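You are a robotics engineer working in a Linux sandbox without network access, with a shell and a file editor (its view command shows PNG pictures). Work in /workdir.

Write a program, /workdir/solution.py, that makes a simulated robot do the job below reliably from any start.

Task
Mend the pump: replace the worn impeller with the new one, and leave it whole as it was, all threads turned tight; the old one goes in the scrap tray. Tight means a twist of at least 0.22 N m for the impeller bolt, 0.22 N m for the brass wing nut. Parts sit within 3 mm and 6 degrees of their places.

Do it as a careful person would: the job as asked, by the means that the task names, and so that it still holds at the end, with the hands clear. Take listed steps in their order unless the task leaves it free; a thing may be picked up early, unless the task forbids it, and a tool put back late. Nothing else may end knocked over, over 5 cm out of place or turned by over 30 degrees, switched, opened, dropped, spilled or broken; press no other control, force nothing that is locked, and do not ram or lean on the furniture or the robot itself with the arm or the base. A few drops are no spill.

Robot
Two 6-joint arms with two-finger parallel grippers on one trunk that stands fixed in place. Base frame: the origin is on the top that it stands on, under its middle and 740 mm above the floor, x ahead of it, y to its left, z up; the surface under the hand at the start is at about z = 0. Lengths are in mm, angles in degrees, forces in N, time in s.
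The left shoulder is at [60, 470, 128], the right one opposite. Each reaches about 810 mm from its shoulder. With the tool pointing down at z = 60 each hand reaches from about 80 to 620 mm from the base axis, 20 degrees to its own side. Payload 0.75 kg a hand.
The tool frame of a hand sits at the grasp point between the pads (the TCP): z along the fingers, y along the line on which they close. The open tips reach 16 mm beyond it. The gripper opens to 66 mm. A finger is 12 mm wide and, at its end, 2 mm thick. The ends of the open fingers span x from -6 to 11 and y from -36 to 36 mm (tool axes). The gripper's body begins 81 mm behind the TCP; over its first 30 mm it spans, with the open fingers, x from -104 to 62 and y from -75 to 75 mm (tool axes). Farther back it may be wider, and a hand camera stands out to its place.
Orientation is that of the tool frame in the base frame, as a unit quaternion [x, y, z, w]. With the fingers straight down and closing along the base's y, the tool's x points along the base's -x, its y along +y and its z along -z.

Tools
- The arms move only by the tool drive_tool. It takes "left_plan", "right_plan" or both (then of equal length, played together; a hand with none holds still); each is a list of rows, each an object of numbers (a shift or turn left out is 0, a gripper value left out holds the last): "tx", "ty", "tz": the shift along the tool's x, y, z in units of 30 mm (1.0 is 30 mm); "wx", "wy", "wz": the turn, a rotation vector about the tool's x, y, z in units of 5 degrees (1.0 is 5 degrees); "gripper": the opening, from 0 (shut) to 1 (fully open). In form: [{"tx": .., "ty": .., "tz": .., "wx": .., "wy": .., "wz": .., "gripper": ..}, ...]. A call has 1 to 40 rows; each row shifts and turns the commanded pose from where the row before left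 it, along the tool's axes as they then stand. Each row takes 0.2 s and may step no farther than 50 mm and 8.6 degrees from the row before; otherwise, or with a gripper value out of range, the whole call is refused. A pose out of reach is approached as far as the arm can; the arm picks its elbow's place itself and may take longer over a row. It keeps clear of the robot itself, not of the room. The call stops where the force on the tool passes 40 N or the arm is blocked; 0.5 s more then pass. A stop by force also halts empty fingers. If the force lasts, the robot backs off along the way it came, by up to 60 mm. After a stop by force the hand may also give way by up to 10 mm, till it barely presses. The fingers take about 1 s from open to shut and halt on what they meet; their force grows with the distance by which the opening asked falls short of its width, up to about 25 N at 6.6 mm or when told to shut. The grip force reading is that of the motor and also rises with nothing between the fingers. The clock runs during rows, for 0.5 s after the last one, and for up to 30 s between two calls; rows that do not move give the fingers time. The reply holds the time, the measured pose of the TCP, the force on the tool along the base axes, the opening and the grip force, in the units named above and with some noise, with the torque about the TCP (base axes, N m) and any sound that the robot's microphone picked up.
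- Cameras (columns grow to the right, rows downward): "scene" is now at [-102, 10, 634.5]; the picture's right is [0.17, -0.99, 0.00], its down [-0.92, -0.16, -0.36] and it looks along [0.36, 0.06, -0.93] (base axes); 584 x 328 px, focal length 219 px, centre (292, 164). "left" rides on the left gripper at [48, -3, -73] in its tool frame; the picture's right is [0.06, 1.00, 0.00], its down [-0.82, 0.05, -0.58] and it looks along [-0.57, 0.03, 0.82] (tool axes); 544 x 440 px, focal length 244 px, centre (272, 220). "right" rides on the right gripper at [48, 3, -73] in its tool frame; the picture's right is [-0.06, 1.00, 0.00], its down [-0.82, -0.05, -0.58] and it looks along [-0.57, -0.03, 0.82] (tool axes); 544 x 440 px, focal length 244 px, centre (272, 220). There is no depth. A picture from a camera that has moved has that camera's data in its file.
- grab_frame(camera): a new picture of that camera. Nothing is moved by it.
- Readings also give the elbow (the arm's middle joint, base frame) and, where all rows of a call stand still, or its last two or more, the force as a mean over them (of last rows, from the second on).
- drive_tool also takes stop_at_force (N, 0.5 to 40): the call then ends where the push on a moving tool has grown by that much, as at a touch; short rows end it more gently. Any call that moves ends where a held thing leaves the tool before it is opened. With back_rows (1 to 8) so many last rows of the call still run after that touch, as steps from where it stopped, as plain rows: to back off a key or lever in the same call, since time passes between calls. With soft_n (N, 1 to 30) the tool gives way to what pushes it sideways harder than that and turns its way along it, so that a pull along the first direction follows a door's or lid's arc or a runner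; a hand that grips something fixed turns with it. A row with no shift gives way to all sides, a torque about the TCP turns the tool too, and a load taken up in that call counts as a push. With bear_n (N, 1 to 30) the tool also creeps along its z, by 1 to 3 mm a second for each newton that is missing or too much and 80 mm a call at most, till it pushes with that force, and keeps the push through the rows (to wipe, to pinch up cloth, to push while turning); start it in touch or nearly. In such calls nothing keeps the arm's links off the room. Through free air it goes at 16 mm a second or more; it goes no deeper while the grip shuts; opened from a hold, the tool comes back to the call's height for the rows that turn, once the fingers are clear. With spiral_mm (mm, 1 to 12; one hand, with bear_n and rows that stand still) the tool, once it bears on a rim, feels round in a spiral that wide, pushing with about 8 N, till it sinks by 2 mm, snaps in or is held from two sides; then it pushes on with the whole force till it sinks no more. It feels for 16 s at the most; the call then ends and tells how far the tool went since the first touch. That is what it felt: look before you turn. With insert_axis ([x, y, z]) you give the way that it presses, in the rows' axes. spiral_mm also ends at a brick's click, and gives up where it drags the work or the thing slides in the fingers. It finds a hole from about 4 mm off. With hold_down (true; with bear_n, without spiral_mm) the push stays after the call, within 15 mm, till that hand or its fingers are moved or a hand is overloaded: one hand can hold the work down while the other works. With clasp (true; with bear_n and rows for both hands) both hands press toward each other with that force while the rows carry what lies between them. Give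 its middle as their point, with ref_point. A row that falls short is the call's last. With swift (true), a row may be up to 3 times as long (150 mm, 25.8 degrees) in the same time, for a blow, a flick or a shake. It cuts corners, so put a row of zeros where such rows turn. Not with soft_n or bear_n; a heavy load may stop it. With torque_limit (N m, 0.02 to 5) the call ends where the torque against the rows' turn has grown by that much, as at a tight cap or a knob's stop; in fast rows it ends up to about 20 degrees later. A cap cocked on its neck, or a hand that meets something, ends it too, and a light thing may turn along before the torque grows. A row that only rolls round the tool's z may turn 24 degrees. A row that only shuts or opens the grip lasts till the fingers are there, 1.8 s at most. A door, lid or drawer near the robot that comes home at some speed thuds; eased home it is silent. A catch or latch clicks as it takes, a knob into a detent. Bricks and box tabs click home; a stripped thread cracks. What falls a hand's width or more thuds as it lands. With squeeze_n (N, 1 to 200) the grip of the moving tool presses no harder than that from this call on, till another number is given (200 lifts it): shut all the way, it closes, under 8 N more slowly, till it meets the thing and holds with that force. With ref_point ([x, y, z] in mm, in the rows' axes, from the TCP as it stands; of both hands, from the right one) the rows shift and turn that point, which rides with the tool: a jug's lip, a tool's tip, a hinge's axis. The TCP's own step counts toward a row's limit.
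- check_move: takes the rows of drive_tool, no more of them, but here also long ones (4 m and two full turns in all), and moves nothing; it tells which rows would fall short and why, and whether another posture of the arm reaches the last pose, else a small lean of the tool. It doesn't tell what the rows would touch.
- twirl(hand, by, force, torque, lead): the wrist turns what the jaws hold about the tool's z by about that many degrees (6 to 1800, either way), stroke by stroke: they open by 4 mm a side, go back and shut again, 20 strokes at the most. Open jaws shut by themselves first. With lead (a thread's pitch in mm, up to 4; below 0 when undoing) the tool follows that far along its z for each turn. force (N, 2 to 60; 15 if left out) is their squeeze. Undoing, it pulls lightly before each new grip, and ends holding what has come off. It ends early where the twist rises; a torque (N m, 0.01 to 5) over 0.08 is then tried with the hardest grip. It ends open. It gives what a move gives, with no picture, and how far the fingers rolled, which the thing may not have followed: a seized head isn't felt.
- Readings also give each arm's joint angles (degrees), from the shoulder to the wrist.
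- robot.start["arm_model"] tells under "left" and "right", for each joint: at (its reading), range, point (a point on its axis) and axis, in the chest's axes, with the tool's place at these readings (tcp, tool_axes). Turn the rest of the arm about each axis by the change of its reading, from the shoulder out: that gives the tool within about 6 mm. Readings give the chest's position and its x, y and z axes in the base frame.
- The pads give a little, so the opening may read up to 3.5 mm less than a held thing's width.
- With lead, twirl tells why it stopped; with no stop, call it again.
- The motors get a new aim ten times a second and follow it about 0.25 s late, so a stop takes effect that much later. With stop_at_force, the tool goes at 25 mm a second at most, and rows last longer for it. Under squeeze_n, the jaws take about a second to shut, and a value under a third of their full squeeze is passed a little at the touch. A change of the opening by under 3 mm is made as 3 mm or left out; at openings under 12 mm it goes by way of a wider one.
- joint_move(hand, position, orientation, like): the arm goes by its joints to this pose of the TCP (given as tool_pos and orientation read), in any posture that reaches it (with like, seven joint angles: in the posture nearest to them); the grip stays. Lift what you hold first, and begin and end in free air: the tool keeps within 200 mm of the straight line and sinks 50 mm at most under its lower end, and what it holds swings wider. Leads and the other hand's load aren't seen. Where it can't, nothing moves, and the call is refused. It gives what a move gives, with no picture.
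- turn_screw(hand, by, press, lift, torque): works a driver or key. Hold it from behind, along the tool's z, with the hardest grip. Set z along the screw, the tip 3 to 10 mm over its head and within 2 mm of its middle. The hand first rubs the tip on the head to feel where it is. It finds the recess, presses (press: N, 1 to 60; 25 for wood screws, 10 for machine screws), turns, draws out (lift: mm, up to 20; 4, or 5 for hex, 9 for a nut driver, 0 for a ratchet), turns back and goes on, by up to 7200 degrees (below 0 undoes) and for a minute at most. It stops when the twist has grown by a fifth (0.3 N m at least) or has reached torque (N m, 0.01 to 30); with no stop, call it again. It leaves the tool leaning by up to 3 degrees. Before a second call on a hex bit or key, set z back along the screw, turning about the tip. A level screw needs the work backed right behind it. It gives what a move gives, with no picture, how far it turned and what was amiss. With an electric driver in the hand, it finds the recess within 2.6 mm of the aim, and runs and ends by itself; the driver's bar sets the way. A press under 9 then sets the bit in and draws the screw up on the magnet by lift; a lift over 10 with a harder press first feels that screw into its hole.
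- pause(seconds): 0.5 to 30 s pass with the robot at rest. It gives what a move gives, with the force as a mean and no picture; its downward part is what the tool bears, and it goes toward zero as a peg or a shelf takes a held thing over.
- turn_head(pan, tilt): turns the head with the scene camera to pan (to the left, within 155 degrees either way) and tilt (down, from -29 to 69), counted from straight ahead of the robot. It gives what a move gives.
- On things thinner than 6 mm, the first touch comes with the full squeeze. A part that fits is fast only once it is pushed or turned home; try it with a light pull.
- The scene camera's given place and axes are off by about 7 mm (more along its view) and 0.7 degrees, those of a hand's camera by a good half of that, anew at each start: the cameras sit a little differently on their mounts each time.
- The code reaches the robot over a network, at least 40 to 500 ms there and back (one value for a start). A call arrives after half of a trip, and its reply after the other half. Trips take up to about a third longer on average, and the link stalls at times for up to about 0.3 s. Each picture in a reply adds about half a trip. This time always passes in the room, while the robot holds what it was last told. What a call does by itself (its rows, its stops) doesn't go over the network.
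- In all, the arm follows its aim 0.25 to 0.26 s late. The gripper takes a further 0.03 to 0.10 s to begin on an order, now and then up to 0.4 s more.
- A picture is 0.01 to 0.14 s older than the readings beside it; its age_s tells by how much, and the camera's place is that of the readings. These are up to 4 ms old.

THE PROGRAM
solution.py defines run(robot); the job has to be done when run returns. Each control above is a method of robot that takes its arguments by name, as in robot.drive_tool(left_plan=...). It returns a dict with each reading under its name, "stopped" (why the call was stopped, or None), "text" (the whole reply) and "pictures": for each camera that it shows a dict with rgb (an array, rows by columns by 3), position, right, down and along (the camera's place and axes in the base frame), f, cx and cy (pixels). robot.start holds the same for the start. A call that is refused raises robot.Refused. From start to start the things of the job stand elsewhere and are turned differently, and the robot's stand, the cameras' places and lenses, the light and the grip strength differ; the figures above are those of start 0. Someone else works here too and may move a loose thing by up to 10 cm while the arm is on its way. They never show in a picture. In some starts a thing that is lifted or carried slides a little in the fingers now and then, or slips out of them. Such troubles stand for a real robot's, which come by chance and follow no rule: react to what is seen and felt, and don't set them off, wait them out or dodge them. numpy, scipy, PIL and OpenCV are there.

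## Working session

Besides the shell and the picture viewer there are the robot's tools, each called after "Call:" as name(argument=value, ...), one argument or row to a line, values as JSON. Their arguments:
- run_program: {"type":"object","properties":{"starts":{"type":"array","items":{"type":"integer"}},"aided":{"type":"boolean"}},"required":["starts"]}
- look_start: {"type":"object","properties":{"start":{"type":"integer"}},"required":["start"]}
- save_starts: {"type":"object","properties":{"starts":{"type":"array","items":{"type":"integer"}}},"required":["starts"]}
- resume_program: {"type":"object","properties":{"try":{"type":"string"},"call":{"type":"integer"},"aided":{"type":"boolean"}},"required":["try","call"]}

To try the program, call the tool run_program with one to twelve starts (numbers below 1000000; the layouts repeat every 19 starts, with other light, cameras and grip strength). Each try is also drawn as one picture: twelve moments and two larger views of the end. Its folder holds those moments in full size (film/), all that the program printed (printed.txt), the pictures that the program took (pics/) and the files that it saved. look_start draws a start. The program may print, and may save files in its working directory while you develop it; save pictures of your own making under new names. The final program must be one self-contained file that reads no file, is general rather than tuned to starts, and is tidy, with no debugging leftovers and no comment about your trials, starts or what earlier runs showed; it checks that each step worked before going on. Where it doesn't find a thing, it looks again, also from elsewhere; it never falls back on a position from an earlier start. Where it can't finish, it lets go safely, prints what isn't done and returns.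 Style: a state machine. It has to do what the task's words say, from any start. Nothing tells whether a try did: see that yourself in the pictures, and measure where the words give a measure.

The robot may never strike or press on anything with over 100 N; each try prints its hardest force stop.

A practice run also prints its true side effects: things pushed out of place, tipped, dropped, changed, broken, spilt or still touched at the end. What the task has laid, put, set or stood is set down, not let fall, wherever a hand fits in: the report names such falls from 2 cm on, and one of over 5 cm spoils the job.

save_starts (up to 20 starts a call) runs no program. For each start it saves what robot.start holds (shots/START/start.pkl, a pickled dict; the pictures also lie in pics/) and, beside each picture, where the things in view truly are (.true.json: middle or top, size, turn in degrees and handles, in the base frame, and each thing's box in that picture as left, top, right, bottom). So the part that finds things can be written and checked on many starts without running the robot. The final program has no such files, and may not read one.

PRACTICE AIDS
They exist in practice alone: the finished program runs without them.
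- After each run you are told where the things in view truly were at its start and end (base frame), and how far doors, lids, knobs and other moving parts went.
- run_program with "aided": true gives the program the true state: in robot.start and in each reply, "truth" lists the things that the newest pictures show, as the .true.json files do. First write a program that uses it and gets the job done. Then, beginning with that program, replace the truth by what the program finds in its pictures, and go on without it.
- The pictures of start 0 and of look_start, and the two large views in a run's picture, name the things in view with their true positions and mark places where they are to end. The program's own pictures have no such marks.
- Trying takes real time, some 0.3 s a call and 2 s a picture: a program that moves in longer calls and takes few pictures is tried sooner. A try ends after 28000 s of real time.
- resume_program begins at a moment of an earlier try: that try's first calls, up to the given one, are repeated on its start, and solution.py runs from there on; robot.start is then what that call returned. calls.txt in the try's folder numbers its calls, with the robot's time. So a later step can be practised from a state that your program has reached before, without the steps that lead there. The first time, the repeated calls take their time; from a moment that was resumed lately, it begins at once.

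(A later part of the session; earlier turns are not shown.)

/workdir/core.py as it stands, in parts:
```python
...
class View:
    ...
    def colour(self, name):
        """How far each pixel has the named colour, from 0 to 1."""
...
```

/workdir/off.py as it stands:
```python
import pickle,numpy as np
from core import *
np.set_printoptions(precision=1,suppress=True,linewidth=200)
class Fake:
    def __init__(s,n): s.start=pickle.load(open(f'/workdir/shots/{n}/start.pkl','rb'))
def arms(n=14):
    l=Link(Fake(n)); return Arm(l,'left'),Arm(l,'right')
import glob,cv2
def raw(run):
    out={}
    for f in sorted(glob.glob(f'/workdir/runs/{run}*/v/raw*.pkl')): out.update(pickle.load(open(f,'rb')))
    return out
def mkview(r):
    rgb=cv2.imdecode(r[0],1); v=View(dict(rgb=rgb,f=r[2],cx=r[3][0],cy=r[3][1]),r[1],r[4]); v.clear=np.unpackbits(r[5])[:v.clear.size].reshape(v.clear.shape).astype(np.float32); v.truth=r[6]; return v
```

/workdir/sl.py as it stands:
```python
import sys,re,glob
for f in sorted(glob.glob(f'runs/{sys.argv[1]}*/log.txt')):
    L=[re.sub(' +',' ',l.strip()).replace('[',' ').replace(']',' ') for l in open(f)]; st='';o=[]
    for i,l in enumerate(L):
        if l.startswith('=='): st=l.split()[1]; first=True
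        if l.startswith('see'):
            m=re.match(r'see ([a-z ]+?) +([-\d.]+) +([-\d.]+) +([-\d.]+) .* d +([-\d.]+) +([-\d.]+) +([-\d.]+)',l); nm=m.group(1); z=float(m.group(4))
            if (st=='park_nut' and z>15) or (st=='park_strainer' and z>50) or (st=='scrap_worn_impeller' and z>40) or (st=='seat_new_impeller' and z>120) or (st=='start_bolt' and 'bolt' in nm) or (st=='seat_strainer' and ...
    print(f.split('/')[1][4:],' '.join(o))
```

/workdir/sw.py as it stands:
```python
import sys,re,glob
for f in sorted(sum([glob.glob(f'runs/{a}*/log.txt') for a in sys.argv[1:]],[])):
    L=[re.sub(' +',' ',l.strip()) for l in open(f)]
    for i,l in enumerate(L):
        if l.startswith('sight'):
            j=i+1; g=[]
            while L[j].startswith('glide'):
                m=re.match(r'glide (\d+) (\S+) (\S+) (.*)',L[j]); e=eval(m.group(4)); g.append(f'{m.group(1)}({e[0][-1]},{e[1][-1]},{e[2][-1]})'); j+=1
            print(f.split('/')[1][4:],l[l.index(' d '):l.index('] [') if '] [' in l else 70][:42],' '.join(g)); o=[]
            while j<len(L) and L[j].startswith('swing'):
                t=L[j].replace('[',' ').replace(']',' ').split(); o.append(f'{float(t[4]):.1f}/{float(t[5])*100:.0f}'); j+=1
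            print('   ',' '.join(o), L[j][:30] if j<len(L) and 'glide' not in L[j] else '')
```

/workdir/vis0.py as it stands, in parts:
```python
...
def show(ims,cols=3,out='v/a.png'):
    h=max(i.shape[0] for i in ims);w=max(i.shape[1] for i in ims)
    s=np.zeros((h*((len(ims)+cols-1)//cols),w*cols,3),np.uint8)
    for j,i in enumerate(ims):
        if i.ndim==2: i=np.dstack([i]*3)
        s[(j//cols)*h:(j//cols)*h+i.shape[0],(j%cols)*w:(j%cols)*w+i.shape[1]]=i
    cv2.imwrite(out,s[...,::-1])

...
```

Call:
run_program(
  starts=[19,27,32,34,35,21,22,28,30,31,24,25],
  aided=true,
)

```text
start 19: the program ran to its end; ended at 1357 s after 1033 calls; force stops 0; side effects: pump key is still touched; picture: runs/055_start19/film.png
truly, at the start (base frame, mm): new impeller middle [126.0, -70.0, 10.0], turned 87.0 degrees; pump strainer middle [140.0, 100.0, 134.0], turned -90.0 degrees; brass wing nut middle [140.0, 162.0, 154.0], turned -90.0 degrees; brass wing nut middle [140.0, 38.0, 154.0], turned -90.0 degrees; worn impeller middle [140.0, 100.0, 108.0], turned -90.0 degrees; scrap tray top [17.0, -212.0, 4.0], turned 100.0 degrees; leaflet middle [456.0, 378.0, 133.0], turned -90.0 degrees; yellow hex key middle [209.0, -136.0, 62.0], turned 0.0 degrees
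truly, at the end (base frame, mm): new impeller middle [140.0, 100.0, 108.0], turned 156.0 degrees; pump strainer middle [242.0, 360.0, 26.0], turned -90.0 degrees; impeller bolt middle [140.0, 100.0, 120.0], turned -72.0 degrees; brass wing nut middle [21.0, 276.0, 12.0], turned 45.0 degrees; brass wing nut middle [214.0, -288.0, 12.0], turned 30.0 degrees; worn impeller middle [18.0, -208.0, 14.0], turned -74.0 degrees; scrap tray top [17.0, -211.0, 4.0], turned 100.0 degrees; yellow hex key middle [135.0, 96.0, 200.0], turned -97.0 degrees; leaflet middle [456.0, 378.0, 133.0], turned -90.0 degrees; scrap tray middle [17.0, -211.0, 15.0], turned -80.0 degrees
tighten_bolt: a place is out of the right arm's reach
tighten_bolt: a place is out of the right arm's reach
tighten_bolt: the key sticks in the socket
tighten_bolt: a place is out of the right arm's reach

start 27: the program ran to its end; ended at 1997 s after 1412 calls; force stops 0; side effects: none; picture: runs/055_start27/film.png
truly, at the start (base frame, mm): new impeller middle [145.0, -41.0, 10.0], turned -141.0 degrees; pump strainer middle [140.0, 100.0, 134.0], turned -90.0 degrees; brass wing nut middle [140.0, 162.0, 154.0], turned -90.0 degrees; brass wing nut middle [140.0, 38.0, 154.0], turned -90.0 degrees; worn impeller middle [140.0, 100.0, 108.0], turned -90.0 degrees; scrap tray top [84.0, -267.0, 4.0], turned 91.0 degrees; leaflet middle [382.0, 430.0, 133.0], turned -100.0 degrees; yellow hex key middle [209.0, -136.0, 62.0], turned 0.0 degrees; scrap tray middle [84.0, -267.0, 15.0], turned -89.0 degrees
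truly, at the end (base frame, mm): new impeller middle [140.0, 100.0, 108.0], turned -166.0 degrees; pump strainer middle [140.0, 100.0, 134.0], turned -91.0 degrees; brass wing nut middle [140.0, 162.0, 154.0], turned 168.0 degrees; brass wing nut middle [140.0, 38.0, 154.0], turned 104.0 degrees; worn impeller middle [81.0, -259.0, 14.0], turned -31.0 degrees; scrap tray top [84.0, -266.0, 4.0], turned 91.0 degrees; leaflet middle [382.0, 430.0, 133.0], turned -100.0 degrees; yellow hex key middle [211.0, -135.0, 62.0], turned 0.0 degrees; scrap tray middle [84.0, -266.0, 15.0], turned -89.0 degrees
tighten_nut: the fingers have missed the right wing nut

start 32: the program ran to its end; ended at 1142 s after 891 calls; force stops 0; side effects: pump key is still touched; picture: runs/055_start32/film.png
truly, at the start (base frame, mm): new impeller middle [125.0, -81.0, 10.0], turned 170.0 degrees; pump strainer middle [190.0, 100.0, 134.0], turned -90.0 degrees; brass wing nut middle [190.0, 162.0, 154.0], turned -90.0 degrees; brass wing nut middle [190.0, 38.0, 154.0], turned -90.0 degrees; worn impeller middle [190.0, 100.0, 108.0], turned -90.0 degrees; scrap tray top [158.0, -238.0, 4.0], turned 73.0 degrees; leaflet middle [493.0, 228.0, 133.0], turned -88.0 degrees; yellow hex key middle [259.0, -136.0, 62.0], turned 0.0 degrees; scrap tray middle [158.0, -238.0, 15.0], turned -107.0 degrees
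truly, at the end (base frame, mm): new impeller middle [190.0, 100.0, 108.0], turned 170.0 degrees; pump strainer middle [44.0, 267.0, 26.0], turned -89.0 degrees; impeller bolt middle [190.0, 100.0, 120.0], turned -66.0 degrees; brass wing nut middle [226.0, 334.0, 12.0], turned 125.0 degrees; brass wing nut middle [348.0, -292.0, 12.0], turned -2.0 degrees; worn impeller middle [157.0, -233.0, 14.0], turned -89.0 degrees; scrap tray top [158.0, -237.0, 4.0], turned 73.0 degrees; yellow hex key middle [315.0, -451.0, 270.0], turned 180.0 degrees; scrap tray middle [158.0, -237.0, 15.0], turned -107.0 degrees; leaflet middle [493.0, 228.0, 133.0], turned -88.0 degrees
tighten_bolt: a place is out of the right arm's reach
tighten_bolt: a place is out of the right arm's reach
tighten_bolt: a place is out of the right arm's reach
tighten_bolt: a place is out of the right arm's reach
tighten_bolt: a place is out of the right arm's reach

start 34: the program ran to its end; ended at 2044 s after 1366 calls; force stops 0; side effects: none; picture: runs/055_start34/film.png
truly, at the start (base frame, mm): new impeller middle [48.0, -120.0, 10.0], turned -85.0 degrees; pump strainer middle [190.0, 0.0, 134.0], turned -90.0 degrees; brass wing nut middle [190.0, 62.0, 154.0], turned -90.0 degrees; brass wing nut middle [190.0, -62.0, 154.0], turned -90.0 degrees; worn impeller middle [190.0, 0.0, 108.0], turned -90.0 degrees; scrap tray top [44.0, -265.0, 4.0], turned 95.0 degrees; yellow hex key middle [259.0, -236.0, 62.0], turned 0.0 degrees; scrap tray middle [44.0, -265.0, 15.0], turned -85.0 degrees; leaflet middle [464.0, 80.0, 133.0], turned -98.0 degrees
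truly, at the end (base frame, mm): new impeller middle [190.0, 0.0, 108.0], turned -114.0 degrees; pump strainer middle [190.0, 1.0, 134.0], turned 90.0 degrees; brass wing nut middle [190.0, 62.0, 154.0], turned -158.0 degrees; brass wing nut middle [190.0, -62.0, 154.0], turned 106.0 degrees; worn impeller middle [50.0, -260.0, 14.0], turned -91.0 degrees; scrap tray top [44.0, -265.0, 4.0], turned 95.0 degrees; yellow hex key middle [261.0, -238.0, 62.0], turned -5.0 degrees; scrap tray middle [44.0, -265.0, 15.0], turned -85.0 degrees

start 35: the program ran to its end; ended at 1793 s after 1352 calls; force stops 0; side effects: none; picture: runs/055_start35/film.png
truly, at the start (base frame, mm): new impeller middle [19.0, -138.0, 10.0], turned -83.0 degrees; pump strainer middle [190.0, 0.0, 134.0], turned -90.0 degrees; brass wing nut middle [190.0, 62.0, 154.0], turned -90.0 degrees; brass wing nut middle [190.0, -62.0, 154.0], turned -90.0 degrees; worn impeller middle [190.0, 0.0, 108.0], turned -90.0 degrees; scrap tray top [80.0, -278.0, 4.0], turned 98.0 degrees; yellow hex key middle [259.0, -236.0, 62.0], turned 0.0 degrees; leaflet middle [387.0, 335.0, 133.0], turned -89.0 degrees; scrap tray middle [80.0, -278.0, 15.0], turned -82.0 degrees
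truly, at the end (base frame, mm): new impeller middle [190.0, 0.0, 108.0], turned -116.0 degrees; pump strainer middle [190.0, 0.0, 134.0], turned -90.0 degrees; brass wing nut middle [190.0, 62.0, 154.0], turned -147.0 degrees; brass wing nut middle [190.0, -62.0, 154.0], turned 106.0 degrees; worn impeller middle [78.0, -274.0, 14.0], turned -149.0 degrees; scrap tray top [80.0, -278.0, 4.0], turned 98.0 degrees; yellow hex key middle [260.0, -238.0, 62.0], turned 3.0 degrees; leaflet middle [387.0, 335.0, 133.0], turned -89.0 degrees; scrap tray middle [80.0, -278.0, 15.0], turned -82.0 degrees

start 21: the program ran to its end; ended at 1658 s after 1278 calls; force stops 0; side effects: none; picture: runs/055_start21/film.png
truly, at the start (base frame, mm): new impeller middle [185.0, -94.0, 10.0], turned 157.0 degrees; pump strainer middle [190.0, 50.0, 134.0], turned -90.0 degrees; brass wing nut middle [190.0, 112.0, 154.0], turned -90.0 degrees; brass wing nut middle [190.0, -12.0, 154.0], turned -90.0 degrees; worn impeller middle [190.0, 50.0, 108.0], turned -90.0 degrees; scrap tray top [123.0, -233.0, 4.0], turned 93.0 degrees; yellow hex key middle [259.0, -186.0, 62.0], turned 0.0 degrees; scrap tray middle [123.0, -233.0, 15.0], turned -87.0 degrees; leaflet middle [480.0, 330.0, 133.0], turned -99.0 degrees
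truly, at the end (base frame, mm): new impeller middle [190.0, 50.0, 108.0], turned -178.0 degrees; pump strainer middle [190.0, 50.0, 134.0], turned -90.0 degrees; brass wing nut middle [190.0, 112.0, 154.0], turned -142.0 degrees; brass wing nut middle [190.0, -12.0, 154.0], turned 116.0 degrees; worn impeller middle [123.0, -229.0, 14.0], turned -58.0 degrees; scrap tray top [123.0, -233.0, 4.0], turned 93.0 degrees; yellow hex key middle [260.0, -182.0, 62.0], turned 1.0 degrees; leaflet middle [480.0, 330.0, 133.0], turned -99.0 degrees; scrap tray middle [123.0, -233.0, 15.0], turned -87.0 degrees

start 22: the program ran to its end; ended at 1256 s after 795 calls; force stops 0; side effects: pump worn is still touched; pump bolt is still touched; picture: runs/055_start22/film.png
truly, at the start (base frame, mm): new impeller middle [77.0, -139.0, 10.0], turned -162.0 degrees; pump strainer middle [190.0, 50.0, 134.0], turned -90.0 degrees; brass wing nut middle [190.0, 112.0, 154.0], turned -90.0 degrees; brass wing nut middle [190.0, -12.0, 154.0], turned -90.0 degrees; worn impeller middle [190.0, 50.0, 108.0], turned -90.0 degrees; scrap tray top [119.0, -295.0, 4.0], turned 72.0 degrees; yellow hex key middle [259.0, -186.0, 62.0], turned 0.0 degrees; leaflet middle [478.0, 157.0, 133.0], turned -101.0 degrees; scrap tray middle [119.0, -295.0, 15.0], turned -108.0 degrees
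truly, at the end (base frame, mm): new impeller middle [77.0, -139.0, 10.0], turned -162.0 degrees; pump strainer middle [221.0, 268.0, 26.0], turned -87.0 degrees; impeller bolt middle [229.0, 453.0, 306.0], turned -102.0 degrees; brass wing nut middle [60.0, 234.0, 12.0], turned 73.0 degrees; brass wing nut middle [312.0, -337.0, 12.0], turned 0.0 degrees; worn impeller middle [128.0, -290.0, 70.0], turned 15.0 degrees; scrap tray middle [119.0, -295.0, 15.0], turned -108.0 degrees; yellow hex key middle [259.0, -188.0, 62.0], turned 2.0 degrees; leaflet middle [478.0, 157.0, 133.0], turned -101.0 degrees
return_key: the key has come down beside its hole
scrap_worn_impeller: the scrap tray is not where it was expected
scrap_worn_impeller: the scrap tray is not where it was expected
scrap_worn_impeller: the scrap tray is not where it was expected
scrap_worn_impeller: the scrap tray is not where it was expected
scrap_worn_impeller: the scrap tray is not where it was expected

start 28: the program ran to its end; ended at 1833 s after 1407 calls; force stops 0; side effects: none; picture: runs/055_start28/film.png
truly, at the start (base frame, mm): new impeller middle [122.0, -126.0, 10.0], turned 54.0 degrees; pump strainer middle [190.0, 50.0, 134.0], turned -90.0 degrees; brass wing nut middle [190.0, 112.0, 154.0], turned -90.0 degrees; brass wing nut middle [190.0, -12.0, 154.0], turned -90.0 degrees; worn impeller middle [190.0, 50.0, 108.0], turned -90.0 degrees; scrap tray top [214.0, -297.0, 4.0], turned 88.0 degrees; yellow hex key middle [259.0, -186.0, 62.0], turned 0.0 degrees; leaflet middle [459.0, 231.0, 133.0], turned -97.0 degrees; scrap tray middle [214.0, -297.0, 15.0], turned -92.0 degrees
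truly, at the end (base frame, mm): new impeller middle [190.0, 50.0, 108.0], turned 53.0 degrees; pump strainer middle [190.0, 50.0, 134.0], turned -90.0 degrees; brass wing nut middle [190.0, 112.0, 154.0], turned -143.0 degrees; brass wing nut middle [190.0, -12.0, 154.0], turned 116.0 degrees; worn impeller middle [219.0, -297.0, 14.0], turned -121.0 degrees; scrap tray top [215.0, -295.0, 4.0], turned 88.0 degrees; yellow hex key middle [258.0, -188.0, 62.0], turned -1.0 degrees; scrap tray middle [215.0, -295.0, 15.0], turned -92.0 degrees; leaflet middle [459.0, 231.0, 133.0], turned -97.0 degrees

start 30: the program ran to its end; ended at 1885 s after 1319 calls; force stops 0; side effects: none; picture: runs/055_start30/film.png
truly, at the start (base frame, mm): new impeller middle [96.0, -108.0, 10.0], turned 118.0 degrees; pump strainer middle [190.0, 50.0, 134.0], turned -90.0 degrees; brass wing nut middle [190.0, 112.0, 154.0], turned -90.0 degrees; brass wing nut middle [190.0, -12.0, 154.0], turned -90.0 degrees; worn impeller middle [190.0, 50.0, 108.0], turned -90.0 degrees; scrap tray top [55.0, -256.0, 4.0], turned 82.0 degrees; yellow hex key middle [259.0, -186.0, 62.0], turned 0.0 degrees; scrap tray middle [55.0, -256.0, 15.0], turned -98.0 degrees; leaflet middle [380.0, 390.0, 133.0], turned -98.0 degrees
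truly, at the end (base frame, mm): new impeller middle [190.0, 50.0, 108.0], turned 96.0 degrees; pump strainer middle [191.0, 50.0, 134.0], turned -90.0 degrees; brass wing nut middle [190.0, 112.0, 154.0], turned -140.0 degrees; brass wing nut middle [190.0, -12.0, 154.0], turned 113.0 degrees; worn impeller middle [54.0, -252.0, 14.0], turned -89.0 degrees; scrap tray top [55.0, -255.0, 4.0], turned 82.0 degrees; leaflet middle [380.0, 390.0, 133.0], turned -98.0 degrees; yellow hex key middle [259.0, -188.0, 62.0], turned 1.0 degrees; scrap tray middle [55.0, -255.0, 15.0], turned -98.0 degrees

start 31: the program ran to its end; ended at 1711 s after 1356 calls; force stops 0; side effects: none; picture: runs/055_start31/film.png
truly, at the start (base frame, mm): new impeller middle [66.0, -118.0, 10.0], turned -51.0 degrees; pump strainer middle [190.0, 50.0, 134.0], turned -90.0 degrees; brass wing nut middle [190.0, 112.0, 154.0], turned -90.0 degrees; brass wing nut middle [190.0, -12.0, 154.0], turned -90.0 degrees; worn impeller middle [190.0, 50.0, 108.0], turned -90.0 degrees; scrap tray top [108.0, -264.0, 4.0], turned 78.0 degrees; yellow hex key middle [259.0, -186.0, 62.0], turned 0.0 degrees; leaflet middle [440.0, 198.0, 133.0], turned -87.0 degrees; scrap tray middle [108.0, -264.0, 15.0], turned -102.0 degrees
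truly, at the end (base frame, mm): new impeller middle [190.0, 50.0, 108.0], turned -73.0 degrees; pump strainer middle [190.0, 49.0, 134.0], turned -90.0 degrees; brass wing nut middle [190.0, 112.0, 154.0], turned -146.0 degrees; brass wing nut middle [190.0, -12.0, 154.0], turned 109.0 degrees; worn impeller middle [108.0, -259.0, 14.0], turned -26.0 degrees; scrap tray top [109.0, -263.0, 4.0], turned 78.0 degrees; yellow hex key middle [262.0, -185.0, 62.0], turned -1.0 degrees; scrap tray middle [109.0, -263.0, 15.0], turned -102.0 degrees; leaflet middle [440.0, 198.0, 133.0], turned -87.0 degrees

start 24: the program ran to its end; ended at 2194 s after 1452 calls; force stops 0; side effects: none; picture: runs/055_start24/film.png
truly, at the start (base frame, mm): new impeller middle [134.0, -127.0, 10.0], turned -117.0 degrees; pump strainer middle [190.0, 50.0, 134.0], turned -90.0 degrees; brass wing nut middle [190.0, 112.0, 154.0], turned -90.0 degrees; brass wing nut middle [190.0, -12.0, 154.0], turned -90.0 degrees; worn impeller middle [190.0, 50.0, 108.0], turned -90.0 degrees; scrap tray top [79.0, -277.0, 4.0], turned 99.0 degrees; yellow hex key middle [259.0, -186.0, 62.0], turned 0.0 degrees; leaflet middle [459.0, 280.0, 133.0], turned -81.0 degrees; scrap tray middle [79.0, -277.0, 15.0], turned -81.0 degrees
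truly, at the end (base frame, mm): new impeller middle [190.0, 50.0, 108.0], turned -108.0 degrees; pump strainer middle [190.0, 50.0, 134.0], turned -91.0 degrees; brass wing nut middle [190.0, 112.0, 154.0], turned -134.0 degrees; brass wing nut middle [190.0, -12.0, 154.0], turned 117.0 degrees; worn impeller middle [78.0, -271.0, 14.0], turned -15.0 degrees; scrap tray top [79.0, -277.0, 4.0], turned 99.0 degrees; yellow hex key middle [259.0, -188.0, 62.0], turned 1.0 degrees; leaflet middle [459.0, 280.0, 133.0], turned -81.0 degrees; scrap tray middle [79.0, -277.0, 15.0], turned -81.0 degrees

start 25: the program ran to its end; ended at 2102 s after 1399 calls; force stops 0; side effects: pump worn was dropped, not set down; picture: runs/055_start25/film.png
truly, at the start (base frame, mm): new impeller middle [95.0, -118.0, 10.0], turned -115.0 degrees; pump strainer middle [190.0, 50.0, 134.0], turned -90.0 degrees; brass wing nut middle [190.0, 112.0, 154.0], turned -90.0 degrees; brass wing nut middle [190.0, -12.0, 154.0], turned -90.0 degrees; worn impeller middle [190.0, 50.0, 108.0], turned -90.0 degrees; scrap tray top [146.0, -283.0, 4.0], turned 86.0 degrees; yellow hex key middle [259.0, -186.0, 62.0], turned 0.0 degrees; leaflet middle [478.0, 278.0, 133.0], turned -101.0 degrees; scrap tray middle [146.0, -283.0, 15.0], turned -94.0 degrees
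truly, at the end (base frame, mm): new impeller middle [190.0, 50.0, 108.0], turned -135.0 degrees; pump strainer middle [190.0, 50.0, 134.0], turned -90.0 degrees; brass wing nut middle [190.0, 112.0, 154.0], turned -134.0 degrees; brass wing nut middle [190.0, -12.0, 154.0], turned 110.0 degrees; worn impeller middle [143.0, -280.0, 14.0], turned 11.0 degrees; scrap tray top [146.0, -283.0, 4.0], turned 86.0 degrees; yellow hex key middle [258.0, -186.0, 62.0], turned 2.0 degrees; scrap tray middle [146.0, -283.0, 15.0], turned -94.0 degrees; leaflet middle [478.0, 278.0, 133.0], turned -101.0 degrees
scrap_worn_impeller: stopped in row 18 (right hand): the held thing left the tool; the commanded pose is now t
```

```bash
cd /workdir; awk '/== find_tray/{p=1} /== seat_new/{p=0} p' runs/055_start25/log.txt | sed 's/  */ /g' | cut -c1-150; echo; awk '/== find_tray/{p=1} /== seat_new/{p=0} p' runs/055_start22/log.txt | sed 's/  */ /g' | cut -c1-130 | head -30; python3 sl.py 055
```

```text
== find_tray call 625 t 959.8
 spot scrap tray [ 159.06 -282.56 22. ] 1.06
 best -0.14 60
 see scrap tray [ 151.85 -284.2 3.99] -4 0.0 d [-7.21 -1.64 -0.01] 1.36
== lift_worn_impeller call 628 t 964.4
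 best -11.08 59
 see worn impeller [196.65 47.24 99.76] 90 0.3 d [-0.16 -1.79 1.76] 2.1
 see worn impeller [196.62 47.6 101.1 ] 90 0.3 d [-0.03 0.36 1.35] 2.04
 glide 19 3.2 4.5 [[0.6, 0.3, -0.1, 0.1, -0.1], [0.2, 0.2, 0.2, 0.2, 0.3], [4.0, 2.9, 1.2, 0.7, 0.1]]
 see worn impeller [196.93 47.9 99.58] 90 0.1 d [ 0.31 0.3 -1.52] 1.57
 glide 16 8.2 8.0 [[-0.2, 0.2, 0.5, -0.0, 0.4], [-1.2, -1.6, -1.7, -0.8, -0.9], [-7.8, -5.1, -2.5, -1.1, 2.9]]
== scrap_worn_impeller call 668 t 1008.8
 best -20.4 104
 SOUND heard: thud
 STOP stopped in row 18 (right hand): the held thing left the tool; the commanded pose is now the measured one
TROUBLE stopped in row 18 (right hand): the held thing left the tool; the commanded pose is now the measured one
== scrap_worn_impeller call 669 t 1013.9
 spot worn impeller [ 148.96 -279.46 6. ] 0.76
 best -26.59 33
 see worn impeller [ 142.05 -279.5 4.84] -87 0.2 d [-6.91 -0.04 4.84] 1.94
 see worn impeller [ 142. -280. 6.15] -87 0.2 d [-0.05 -0.5 1.32] 2.2
 glide 12 6.9 6.9 [[-0.1, -0.6, -0.2, -0.2, -0.4], [0.1, -0.3, 0.0, 0.2, 0.1], [4.3, 3.6, 2.0, 1.4, 0.5]]
 see worn impeller [ 142.14 -280.22 5.6 ] -87 0.4 d [ 0.14 -0.23 -0.56] 2.14
 glide 13 11.9 10.9 [[0.1, 0.2, -0.3, 0.2, 0.6], [-0.3, -0.5, -0.6, -0.1, -0.4], [-12.7, -10.0, -6.5, -3.4, -0.4]]
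 best -19.84 105
 see worn impeller [ 150.19 -283.98 62.03] -15 0.8 d [-0.12 0.05 -0.01] 2.19
 tray 0.82
 glide 28 5.2 18.4 [[0.0, 0.8, 0.9, 1.0, 1.3], [-0.1, -0.3, 0.1, 0.1, 0.1], [2.4, 1.9, 1.1, 1.1, 1.0]]
 see worn impeller [ 149.18 -282.1 3.67] -14 0.2 d [-3.14 0.87 -1.27] 1.94
 see scrap tray [ 152.45 -287.29 3.94] -3 0.0 d [ 0.6 -3.09 -0.04] 1.21

== find_tray call 647 t 957.6
 spot scrap tray [ 125.91 -293.45 22. ] 1.02
 best -0.37 75
 see scrap tray [ 115.26 -295.28 3.98] 73 0.0 d [-10.65 -1.82 -0.02] 1.39
== lift_worn_impeller call 650 t 962.5
 best -11.01 60
 see worn impeller [189.71 44.43 99.13] 91 0.6 d [ 1.69 -2.6 1.13] 2.02
 see worn impeller [189.9 44.18 99.74] 91 0.7 d [ 0.2 -0.25 0.61] 2.03
 glide 16 4.05 4.7 [[-0.2, -0.3, 0.2, 0.7, 0.8], [0.6, 0.3, 0.3, 0.3, 0.2], [3.4, 1.2, 0.7, 0.7, -0.5]]
 see worn impeller [189.78 44.28 99.16] 91 0.7 d [-0.12 0.11 -0.57] 1.86
 glide 16 7.0 8.0 [[0.1, -0.5, -0.7, -0.8, 0.1], [-2.0, -1.9, -1.9, -0.8, 0.5], [-8.9, -7.7, -5.9, -3.4, 1.6]]
== scrap_worn_impeller call 687 t 1002.4
 best -24.36 164
 see worn impeller [ 117.24 -298.9 64.14] -165 1.1 d [ 0.71 -0.74 0.68] 1.84
 tray 0.68
 spot scrap tray [ 125.93 -293.54 21.98] 1.02
 best -25.54 165
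 see worn impeller [ 128.49 -295.76 62.16] -165 0.8 d [-0.12 0.14 -0.25] 1.68
 see scrap tray [ 144.35 -305.39 3.95] 73 0.0 d [ 18.42 -11.85 -0.03] 0.97
TROUBLE the scrap tray is not where it was expected
== scrap_worn_impeller call 695 t 1031.0
 glide 14 10.05 11.3 [[-0.3, 0.7, -0.6, -1.1, -0.5], [-0.4, -0.5, 0.2, 0.1, -0.3], [-10.2, -7.6, -4.6, -1.2, 1.1]]
 best -24.83 165
 see worn impeller [ 128.66 -293.78 60.71] -165 0.4 d [-0.84 0.41 -0.75] 2.08
 tray 0.59
 spot scrap tray [ 125.97 -293.56 21.98] 1.02
 best -23.35 164
 see worn impeller [ 129.53 -295.16 63.55] -165 1.1 d [-0.01 0.03 -0.09] 1.85
 see scrap tray [ 108.12 -293.79 3.94] 72 0.0 d [-17.85 -0.23 -0.04] 0.98
TROUBLE the scrap tray is not where it was expected
start19 nut(-0,0,0.2) nut(0,-0,1.4) stra(-0,-0,-0.0) impe(-0,0,-0.3) impe(0,-0,0.5) bolt(-0,0,-1.0)
start21 nut(-0,0,0.4) nut(-0,-0,0.5) stra(-0,-0,0.0) impe(0,1,-0.2) impe(-0,-0,0.4) bolt(0,0,-0.9) stra(0,-0,-0.0) nut(-0,0,-0.3) nut(-0,0,-0.4)
start22 nut(-0,0,0.1) nut(-0,-0,0.7) stra(-0,0,-3.3) impe(1,-1,0.7) impe(-0,0,-0.2) impe(-1,0,-0.8) impe(-0,0,-0.1) impe(0,-0,0.0) impe(1,-0,0.5) impe(-1,0,-0.5) impe(-1,0,-3.5) impe(-0,-0,-0.1) impe(1,-0,0.5)
start24 nut(-0,0,-0.3) nut(-0,-0,0.8) stra(-0,0,0.3) impe(0,-0,-0.0) impe(-0,0,0.3) bolt(-0,-0,-1.4) stra(0,-0,0.0) nut(-0,0,0.1) nut(0,0,-0.5)
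start25 nut(-0,0,0.3) nut(-0,-0,-0.0) stra(-0,0,-7.6) impe(-0,0,-0.0) impe(0,0,-0.0) bolt(0,0,-3.3) stra(-0,-0,-0.0) nut(0,-0,-0.7) nut(-0,0,-0.8)
start27 nut(-0,0,-0.2) nut(-0,-0,0.1) stra(-0,-0,0.0) impe(0,-1,0.2) impe(-0,0,0.2) bolt(0,0,-1.2) stra(-0,-1,0.1) nut(-0,0,-0.5) nut(0,0,-0.7)
start28 nut(-0,0,0.0) nut(0,-0,1.2) stra(0,0,0.4) impe(-0,-0,0.1) impe(0,0,0.3) bolt(0,-0,-1.3) stra(0,0,0.1) nut(-0,-0,0.3) nut(-0,0,-0.7)
start30 nut(-0,0,0.1) nut(-0,-0,-0.2) stra(-0,0,-1.9) impe(0,-0,-0.1) impe(0,0,0.2) bolt(-0,0,-1.0) stra(-0,0,0.2) nut(0,0,-1.2) nut(0,0,-0.2)
start31 nut(-0,0,0.3) nut(-0,-0,-0.4) stra(-0,-0,0.0) impe(-0,0,-0.6) impe(-0,-0,0.5) bolt(-0,-0,-0.8) stra(-0,-0,0.0) nut(-0,0,-0.1) nut(-0,0,-0.2)
start32 nut(-0,-0,-4.7) nut(-0,-0,0.1) stra(-0,0,0.0) impe(0,-0,0.0) impe(0,-0,0.4) bolt(0,-0,-2.2)
start34 nut(-0,0,-1.7) nut(-0,-0,0.5) stra(-0,0,0.2) impe(0,0,-0.1) impe(0,0,0.3) bolt(0,-0,-0.9) stra(-0,0,-0.0) nut(-0,0,-0.2) nut(-0,0,-0.3)
start35 nut(-0,0,-0.1) nut(-0,-0,0.8) stra(-0,0,0.2) impe(0,0,-0.1) impe(0,0,0.3) bolt(-0,0,-1.2) stra(0,0,0.1) nut(-0,0,-0.5) nut(0,0,-0.3)
```

```bash
cd /workdir && python3 sw.py 055 | cut -c1-200 | grep -v "^ *$" | head -120
```

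```text
start19  d [ 0.14 1.2 -1.42 -0.6 0.65 0. ] 1.6 [-1 3(0.8,0.3,-0.3)
     see impeller bolt [133.92 97.1
start19  d [ 0.56 1.06 -1.74 0.09 0.1 0. ] 1.67 [- 9(0.2,-0.1,0.5) 18(-0.0,0.2,-0.8)
    -1.0/10 -1.1/9 -1.3/5 -1.5/5 -3.7/4 -3.9/1 -3.9/8 -4.0/4 -4.1/25 -4.2/28 -4.1/24 -4.2/20 -4.4/18 -4.4/15 -4.4/17 -4.4/17 
start19  d [ 0.19 -0.93 -2.19 -0.78 0.16 -0. ] 1.5 8(0.0,0.2,0.2)
     see impeller bolt [132.76 95.2
start19  d [ 0.07 -0.36 -1.94 -0.52 0.01 0. ] 1.48 12(0.1,0.1,0.3) 25(2.6,1.4,-4.9)
    -4.6/30 -4.7/34 -4.9/42 -4.6/46 -4.7/51 -4.6/61 -4.6/67 
start21  d [-1.67 1.47 -1.77 -0.89 1.08 0. ] 1.59  4(0.5,0.9,-1.8)
     see impeller bolt [188.16 45.3
start21  d [-1.65 1.67 -1.99 0.01 -0.11 -0. ] 1.62 9(-0.6,0.1,-1.3) 10(0.8,0.5,-1.2)
    -1.2/7 -1.2/7 -1.4/3 -1.6/1 -1.7/3 -1.9/7 -3.6/4 -4.3/9 -4.3/11 -4.4/13 -4.4/31 -4.4/25 -4.4/25 -4.4/16 -4.5/15 -4.5/13 -4.5/20 -4.6/18 
start21  d [-3.65 -0.05 -2.73 -1.47 1.07 0. ] 1.81 5(-0.5,-0.2,0.5)
     see impeller bolt [187.44 44.5
start21  d [-2.29 -0.66 -1.95 -0.48 -0.07 -0. ] 1. 9(-0.6,0.2,-1.6) 13(0.6,-0.2,-4.6)
    -4.6/21 -4.6/34 -4.6/46 -4.6/51 -4.5/60 -4.7/63 
start22  d [-1.23 4.52 -8.06 0.38 0.73 0. ] 1.67 [ 9(0.1,-0.2,-0.1)
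     see impeller bolt [187.41 44.1
start22  d [-0.46 1.11 -2.92 0.09 0.28 0. ] 1.58 [ 13(-0.5,0.6,0.6) 4(0.8,-0.1,0.9) 11(-0.8,0.4,0.4) 5(0.9,-1.4,5.4) 14(0.1,-0.4,-0.1) 9(0.3,-0.0,-1.1)
    -1.3/7 -1.1/8 -0.8/4 -1.1/1 -1.2/3 -1.0/1 -1.1/8 -3.1/17 -3.3/15 -3.1/18 -3.0/24 -2.8/35 -2.8/27 -2.7/26 -2.8/21 -2.7/11 -2.7/21 -2.7/23 
start24  d [-0.19 2.66 -3.27 -0.96 -0.21 0. ] 1.58 3(1.0,1.3,0.2)
     see impeller bolt [199.92 52.5
start24  d [ 0.32 1.51 -2.35 -0.28 -0.34 0. ] 1.81 12(-0.5,0.2,-0.6) 6(0.7,-0.7,0.7)
    0.7/7 0.6/9 0.4/6 0.3/2 0.2/4 -1.1/5 -3.9/7 -4.0/5 -3.2/6 -3.9/10 -4.0/34 -4.2/29 -4.2/24 -4.4/20 -4.4/16 -4.5/15 -4.5/15 
start24  d [-2.65 3.45 -1.97 -0.62 -0.1 -0. ] 1.57 3(-0.1,0.1,0.3)
     see impeller bolt [198.67 49.0
start24  d [-1.47 2.8 -1.65 0.15 -0.36 -0. ] 1.66  16(0.5,0.4,0.2) 9(1.3,-0.1,-0.1)
    -0.3/12 -0.1/16 0.1/16 0.3/14 0.4/10 0.6/9 0.5/11 0.7/8 0.9/9 1.0/1 1.1/3 1.1/4 1.0/5 1.1/5 1.2/6 1.4/12 1.4/12 1.4/10 
start24  d [ -6.26 4.49 -14.39 1.02 2.09 0. ] 1.9  4(0.0,0.2,0.6)
     see impeller bolt [198.81 49.7
start24  d [-1.39 1.46 -2.42 0.8 0.63 -0. ] 1.7 [- 11(-0.1,-0.2,0.7) 19(0.4,0.4,-3.6)
    -3.5/21 -3.5/30 -3.3/41 -3.2/49 -3.1/51 -3.1/59 -3.0/71 
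start25  d [-0.24 3.19 -1.88 -0.2 0.38 -0. ] 1.53  4(0.8,-0.1,-1.5)
     see impeller bolt [197.16 48.8
start25  d [ 0.09 2.06 -2.06 -0.47 -0.22 -0. ] 1.7 13(0.0,0.5,0.0) 7(0.4,0.3,-0.6)
    -0.7/5 -0.6/9 -0.7/5 -0.8/1 -0.8/4 -0.9/5 -2.7/6 -3.3/3 -3.3/11 -3.5/12 -3.3/32 -3.3/32 -3.3/28 -3.4/24 -3.5/20 -3.4/21 -3.4/19 -3.4/27 
start25  d [-1.78 4.51 -2.6 -0.34 -0.42 0. ] 1.12  8(-0.2,-0.1,-1.7)
     see impeller bolt [196.42 46.5
start25  d [ 0.49 0.71 -2.62 -0.45 -1.39 0. ] 1.62 15(0.2,0.1,0.5) 12(-0.2,0.4,-3.7)
    -3.8/34 -3.7/42 -3.8/48 -3.8/55 -3.8/62 -3.8/60 
start27  d [-0.23 0.97 -2.11 -0.41 0.43 0. ] 1.74  4(0.4,-0.2,0.1)
     see impeller bolt [134.74 102.
start27  d [ 0.14 0.78 -1.92 -0.08 -0.03 0. ] 1.83 12(-0.8,0.5,-0.3) 4(-0.3,-0.7,4.7) 10(0.1,0.9,-1.5) 5(-1.0,-0.6,4.5) 12(0.2,-0.1,-2.0) 13(0.3,0.1,-1.3)
    -1.6/10 -1.5/6 -1.5/3 -1.6/2 -3.7/5 -3.6/1 -3.4/8 -3.3/17 -3.3/27 -3.2/23 -3.1/18 -3.2/12 -3.1/16 -3.1/12 -3.0/18 -2.9/17 
start27  d [-1.61 -0.76 -4.2 -0.95 -0.01 -0. ] 1.7 4(0.2,-1.3,-0.2)
     see impeller bolt [133.65 99.7
start27  d [-0.94 0.05 -1.61 0.58 0.56 0. ] 1.65 [ 13(-0.3,-0.4,0.2) 23(0.0,0.3,-3.9)
    -4.1/-3 -4.2/14 -4.3/29 -4.4/41 -4.5/45 -4.3/51 -4.3/56 -4.3/62 
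start28  d [-0.66 2.21 -1.93 -0.66 -0.65 -0. ] 1.6 4(1.0,-0.1,-0.1)
     see impeller bolt [190.88 46.5
start28  d [-0.46 1.38 -2.45 -0.17 0.14 0. ] 1.63  12(0.2,-0.4,-0.5) 14(3.5,-0.8,-1.4)
    -1.6/8 -1.6/11 -1.7/8 -1.7/8 -1.6/4 -1.9/4 -3.8/3 -3.8/6 -4.1/9 -4.1/24 -3.9/28 -3.8/25 -3.9/20 -3.9/17 -3.8/15 -3.7/13 -3.7/14 -3.4/18 
start28  d [-1.41 2.33 -3.44 0.08 -0.65 -0. ] 1.71 3(0.7,1.3,-1.7)
     see impeller bolt [190.49 45.1
start28  d [ 0.03 1.59 -2.48 0.66 0.12 -0. ] 1.67  8(0.0,-0.4,-0.2) 12(0.7,0.7,-1.4)
    -1.6/14 -1.7/13 -1.6/14 -1.6/15 -1.6/8 -1.6/8 -1.5/9 -1.7/10 -1.7/8 -1.9/7 -2.0/-2 -2.2/-7 -4.0/4 -3.4/9 -3.9/8 -3.9/27 -3.9/33 -3.8/42 
start28  d [-1.21 1.1 -2.83 -1.04 -0.81 0. ] 1.76  4(0.5,0.1,-0.8)
     see impeller bolt [190.45 45.5
start28  d [-0.79 0.77 -2.56 -2.22 0.48 0. ] 1.42  10(0.1,-0.1,-2.1) 15(0.7,1.5,-4.1)
    -4.1/13 -4.2/15 -4.3/46 -4.3/52 -4.4/65 -4.2/66 
start30  d [ 0.72 2.15 -1.69 -0.35 -0.84 0. ] 1.99 4(1.7,0.1,0.7)
     see impeller bolt [197.2 47.75
start30  d [ 0.61 1.93 -2.1 -0.32 0.05 -0. ] 1.94  8(-0.4,0.2,-0.1) 16(1.1,0.2,-1.2)
    -0.7/8 -0.9/5 -0.9/5 -0.9/1 -0.9/7 -1.0/8 -3.2/5 -3.2/8 -3.2/10 -3.1/13 -3.0/28 -3.0/29 -3.0/22 -3.0/23 -3.0/17 -3.0/19 -2.6/24 -2.7/19 
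start30  d [-0.54 3.5 -4.28 -0.2 -0.96 -0. ] 1.93  4(1.4,0.6,-1.3)
     see impeller bolt [197.73 45.4
start30  d [ 0.41 1.73 -2.6 0. -0.66 0. ] 1.92 [-8 8(-1.4,0.4,-1.3) 4(0.2,-0.2,2.5) 13(-0.5,0.4,-3.4) 10(-0.5,1.1,-3.5)
    -3.9/14 -3.6/38 -4.0/46 -4.0/53 -3.9/51 -4.1/62 -4.1/72 
start31  d [-0.37 0.75 -1.34 -0.7 0.75 -0. ] 1.45  4(-0.1,-0.0,-1.2)
     see impeller bolt [184.18 47.0
start31  d [-0.16 1.25 -1.34 0.09 -0.21 0. ] 1.61  12(-0.3,0.6,-1.3) 6(0.0,-0.7,4.1) 13(0.2,-0.9,0.1) 5(-0.4,-0.6,0.5) 15(0.1,-0.3,0.6) 5(0.9,-0.2,-0.6)
    -0.6/3 -0.8/9 -0.8/3 -0.8/1 -0.9/4 -1.0/4 -3.1/2 -3.1/7 -3.1/9 -3.1/9 -3.0/31 -3.1/25 -3.1/22 -3.2/20 -3.1/15 -3.1/16 -3.2/16 -3.2/16 
start31  d [-0.59 0.53 -2.29 0.37 1.01 -0. ] 1.33  6(0.0,0.2,-1.0)
     see impeller bolt [183.81 45.0
start31  d [-0.39 0.58 -2.33 0.17 -0.29 -0. ] 1.55 11(-0.8,-0.0,-3.2) 5(0.1,1.4,2.9) 14(0.3,0.1,-0.7) 12(0.5,1.3,-4.7)
    -4.6/31 -4.6/36 -4.4/43 -4.4/47 -4.6/54 -4.6/58 -4.6/62 
start32  d [ 0.42 0.33 -0.83 -1.21 0.3 0. ] 1.04 [ 6(-0.1,0.4,-1.1)
     see impeller bolt [193.85 100.
start32  d [ 0.33 0.6 -0.8 -0.01 0.2 -0. ] 1.84 [- 12(-0.2,0.2,-1.0) 16(0.0,0.5,-0.5)
    -0.6/-5 -0.8/15 -0.5/9 -0.8/10 -0.6/6 -0.6/9 -0.7/5 -0.9/4 -1.0/-0 -2.9/10 -3.1/7 -2.9/12 -3.0/35 -3.0/34 -2.9/31 -2.8/27 -2.8/22 -2.8/18 
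start34  d [ 0.59 2.03 -2.71 -0.29 -0.46 0. ] 1.53 4(0.3,-0.8,-0.1)
     see impeller bolt [191.28 1.9 
start34  d [ 0.5 1.86 -2.41 0.28 -0.04 -0. ] 1.67  17(0.4,0.0,-0.1) 6(0.1,-0.3,-1.0)
    -1.2/14 -1.3/9 -1.4/9 -1.4/11 -1.4/-0 -1.5/1 -1.4/2 -3.6/6 -3.8/3 -3.5/8 -3.4/29 -3.5/25 -3.5/23 -3.3/20 -3.3/15 -3.2/14 -3.1/15 -3.4/15 
start34  d [ 0.8 2.48 -3.07 0.13 -1.61 -0. ] 1.67  4(0.2,-0.0,-0.1)
     see impeller bolt [191.38 -0.9
start34  d [ 1.14 1.92 -2.35 0.94 0.47 0. ] 1.56 [ 10(-0.8,1.3,0.4) 6(-0.0,1.2,4.3) 16(0.4,-0.1,0.4) 8(0.3,1.4,-2.2)
    -2.5/31 -2.5/39 -2.8/49 -2.7/57 -3.0/60 
start35  d [-0.07 2.68 0.06 0.26 0.27 0. ] 1.8 [-9 4(0.7,-0.0,0.6)
     see impeller bolt [191.96 -2.4
start35  d [-0.09 2.41 -0.19 -0.24 -0.04 -0. ] 1.8 13(-0.4,0.4,0.4) 8(0.3,-0.1,-0.2)
    -0.1/9 0.1/6 0.0/5 0.1/3 0.1/-0 0.0/2 -0.0/-1 -1.8/10 -1.8/9 -1.8/8 -1.6/31 -1.5/29 -1.5/28 -1.6/21 -1.6/17 -1.4/17 -1.3/18 -1.3/19 
start35  d [-0.71 0.54 -1.89 -1.56 -1.22 -0. ] 1.4 7(0.2,0.2,-0.3)
     see impeller bolt [191.93 -5.1
start35  d [-0.78 0.5 -2.17 0.31 -0.08 -0. ] 1.56  12(0.6,-0.2,-0.1) 11(1.9,1.5,-1.6)
    -1.3/16 -1.3/17 -0.8/13 -1.3/15 -1.4/12 -1.4/12 -1.4/8 -1.5/12 -1.5/9 -2.1/10 -4.1/4 -4.4/10 -4.5/9 -4.7/-1 -4.8/14 -5.0/23 -5.1/32 -5.2/37 
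start35  d [-1.48 1.55 -1.36 0.69 0.67 0. ] 1.65 [ 7(0.3,-0.2,0.5)
     see impeller bolt [191.92 -4.8
start35  d [-1.52 1.57 -1.88 0.19 -0.17 -0. ] 1.81 12(0.1,0.4,-1.1) 8(0.7,1.1,-3.5)
    -3.6/14 -3.4/13 -3.5/44 -3.6/51 -3.7/60 -3.8/67 
```

```bash
cd /workdir
ls runs/055_start25 | grep -v "^cp" | tr '\n' ' '; echo; awk '/== seat_strainer/{p=1} /== start_nut/{p=0} p' runs/055_start34/log.txt | sed 's/  */ /g' | cut -c1-120; awk '/== lift_strainer/{p=1} /== take_key/{p=0} p' runs/055_start34/log.txt | sed 's/  */ /g' | cut -c1-120;  grep -B12 -A3 "TROUBLE the fingers" runs/055_start27/log.txt | sed 's/  */ /g' | cut -c1-130
```

```text
calls.txt film film.png log.txt pics printed.txt solution.py v 
== seat_strainer call 1017 t 1495.9
 best -0.24 -75
 see strainer [133.97 208.06 37.05] 93 3.7 d [-10.6 -11.22 5.2 ] 0.23
 spot strainer [ 71.93 215.53 25.85] 0.62
 see strainer [ 61.81 224.79 32.49] -89 0.4 d [-10.12 9.26 0.64] 2.02
 best -0.06 -89
 see strainer [ 64.38 224.2 31.68] -89 0.5 d [ 2.57 -0.59 -0.81] 2.05
 see strainer [ 64.33 224.54 34.26] -89 0.4 d [-0.05 0.34 2.58] 1.93
 glide 11 6.2 5.8 [[-0.5, -0.4, -0.6, 0.4, -0.4], [-0.8, -0.5, -0.5, 0.6, 0.8], [5.5, 3.6, 3.4, 2.0, 0.6]]
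 see strainer [ 65.06 224.81 33.65] -89 0.2 d [ 0.73 0.27 -0.6 ] 1.82
 glide 8 8.6 10.0 [[-4.6, -3.5, -0.6, -0.7, -0.4], [-0.3, -0.4, -0.2, 0.2, 0.7], [-8.4, -6.1, -2.3, -0.8, 1.6]]
 best -8.14 89
 see strainer [191.39 3.42 183.55] 89 1.0 d [-0.32 0.11 -0.02] 1.25
 glide 29 4.15 13.1 [[0.4, 0.7, 0.9, 0.9, 0.9], [-0.1, -0.5, -0.3, -0.2, -0.2], [2.5, 1.7, 0.8, 0.5, 0.4]]
 see strainer [192.3 3.22 142.62] 89 0.3 d [-0.09 1.52 -1.7 ] 1.91
== lift_strainer call 292 t 477.2
 best -0.83 -90
 see strainer [192.89 2.06 143.35] 89 0.5 d [ 0.93 -0.17 1.33] 2.07
 see strainer [192.87 2.28 144.53] 89 0.4 d [-0.02 0.21 1.18] 2.05
 glide 10 4.6 5.2 [[0.0, 0.2, 0.1, 0.3, -0.5], [1.1, 0.0, -0.0, -0.1, -0.1], [2.9, 2.3, 2.1, 1.8, -0.1]]
 see strainer [192.36 2.6 143.92] 89 0.3 d [-0.51 0.32 -0.61] 1.78
 glide 9 9.2 9.7 [[-0.9, -0.4, -0.8, -0.6, 0.6], [0.1, 0.1, 0.0, -0.0, -0.4], [-14.3, -10.0, -7.5, -2.5, 3.1]]
== park_strainer call 316 t 505.3
 best -0.91 -90
 see strainer [146.59 218.83 60.61] 89 1.5 d [-0.18 0.07 0.18] 1.22
 glide 21 4.55 18.5 [[0.2, 0.1, 0.3, 0.5, 0.5], [-0.5, -0.4, 0.3, 0.4, 0.4], [1.4, 1.1, 0.1, -0.2, -0.2]]
 see strainer [144.57 219.29 31.85] 90 0.5 d [ 0.04 -0.39 -1.94] 1.97
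 screw 10 -0.09 15.0 [-2.14 1.74 16.14] 
 screw 9 -0.05 15.0 [-2.12 1.65 16.16] 
 screw 8 -0.05 15.0 [-1.11 0.92 15.28] 
 glide 9 8.5 8.5 [[0.6, 0.5, -0.5, -0.5, -0.8], [-0.0, 0.1, -0.0, 0.4, 0.6], [-2.0, -1.7, -1.5, -1.2, 0.6]]
 screw 7 -0.06 14.6 [-2.84 2.32 19.63] 
 glide 3 7.4 6.9 [[-0.0, 0.4, 0.2], [0.3, 0.1, 0.3], [4.6, 2.0, 0.7]]
 screw 6 -0.05 14.6 [-2.56 2.12 19.34] 
 screw 5 -0.06 14.8 [-3.16 2.51 19.28] 
 glide 9 5.9 6.3 [[-0.0, 0.4, 0.6, 1.7, 0.5], [0.0, -0.6, -0.6, -0.7, -0.5], [3.6, 3.8, 3.8, 2.5, -2.3]]
 screw 4 -0.09 14.8 [-1.94 1.51 14.59] 
 glide 7 8.45 8.5 [[0.1, -0.4, -0.8, -0.8, 0.3], [-0.3, -0.3, -0.2, -0.2, -0.2], [-4.2, -4.1, -3.7, -1.5, 3.6]]
 missed 2.9
TROUBLE the fingers have missed the right wing nut
== tighten_nut call 1350 t 1895.7
 see strainer [135.88 101.33 143.31] 91 0.3 d [-0.7 -0.07 1.23] 1.66
 see right wing nut [138.06 39.13 145.32] -33 0.0 d [ 1.14 -0.21 -0.05] 1.3
```

```bash
cd /workdir && export OMP_NUM_THREADS=1 && cat > t72.py <<'F'
from off import *
from vis0 import show
ims=[]
R=raw('055_start22'); ks=[k for k in sorted(R) if 686<k<700]; print(ks)
for k in ks[:1]+ks[2:3]:
    v=mkview(R[k]); ims+=[v.rgb[::-1,::-1], np.dstack([v.colour('red')*v.clear*255]*3).astype(np.uint8)[::-1,::-1]]
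for run in ('055_start21','055_start30'):
    R=raw(run)
    for f in sorted(glob.glob(f'runs/{run}/cp*')):
        if 'seat_new' in f or 'lift_worn' in f:
            n=int(f.split('/cp')[1][:4]); k=[k for k in sorted(R) if k>n][2 if 'seat' in f else 1]
            v=mkview(R[k]); ims.append(cv2.resize(v.rgb[::-1,::-1][190:410,136:408],(544,440),interpolation=cv2.INTER_CUBIC))
show([cv2.resize(i,(408,330)) for i in ims],4)
F
python3 t72.py
```

```text
[689, 692, 695]
```

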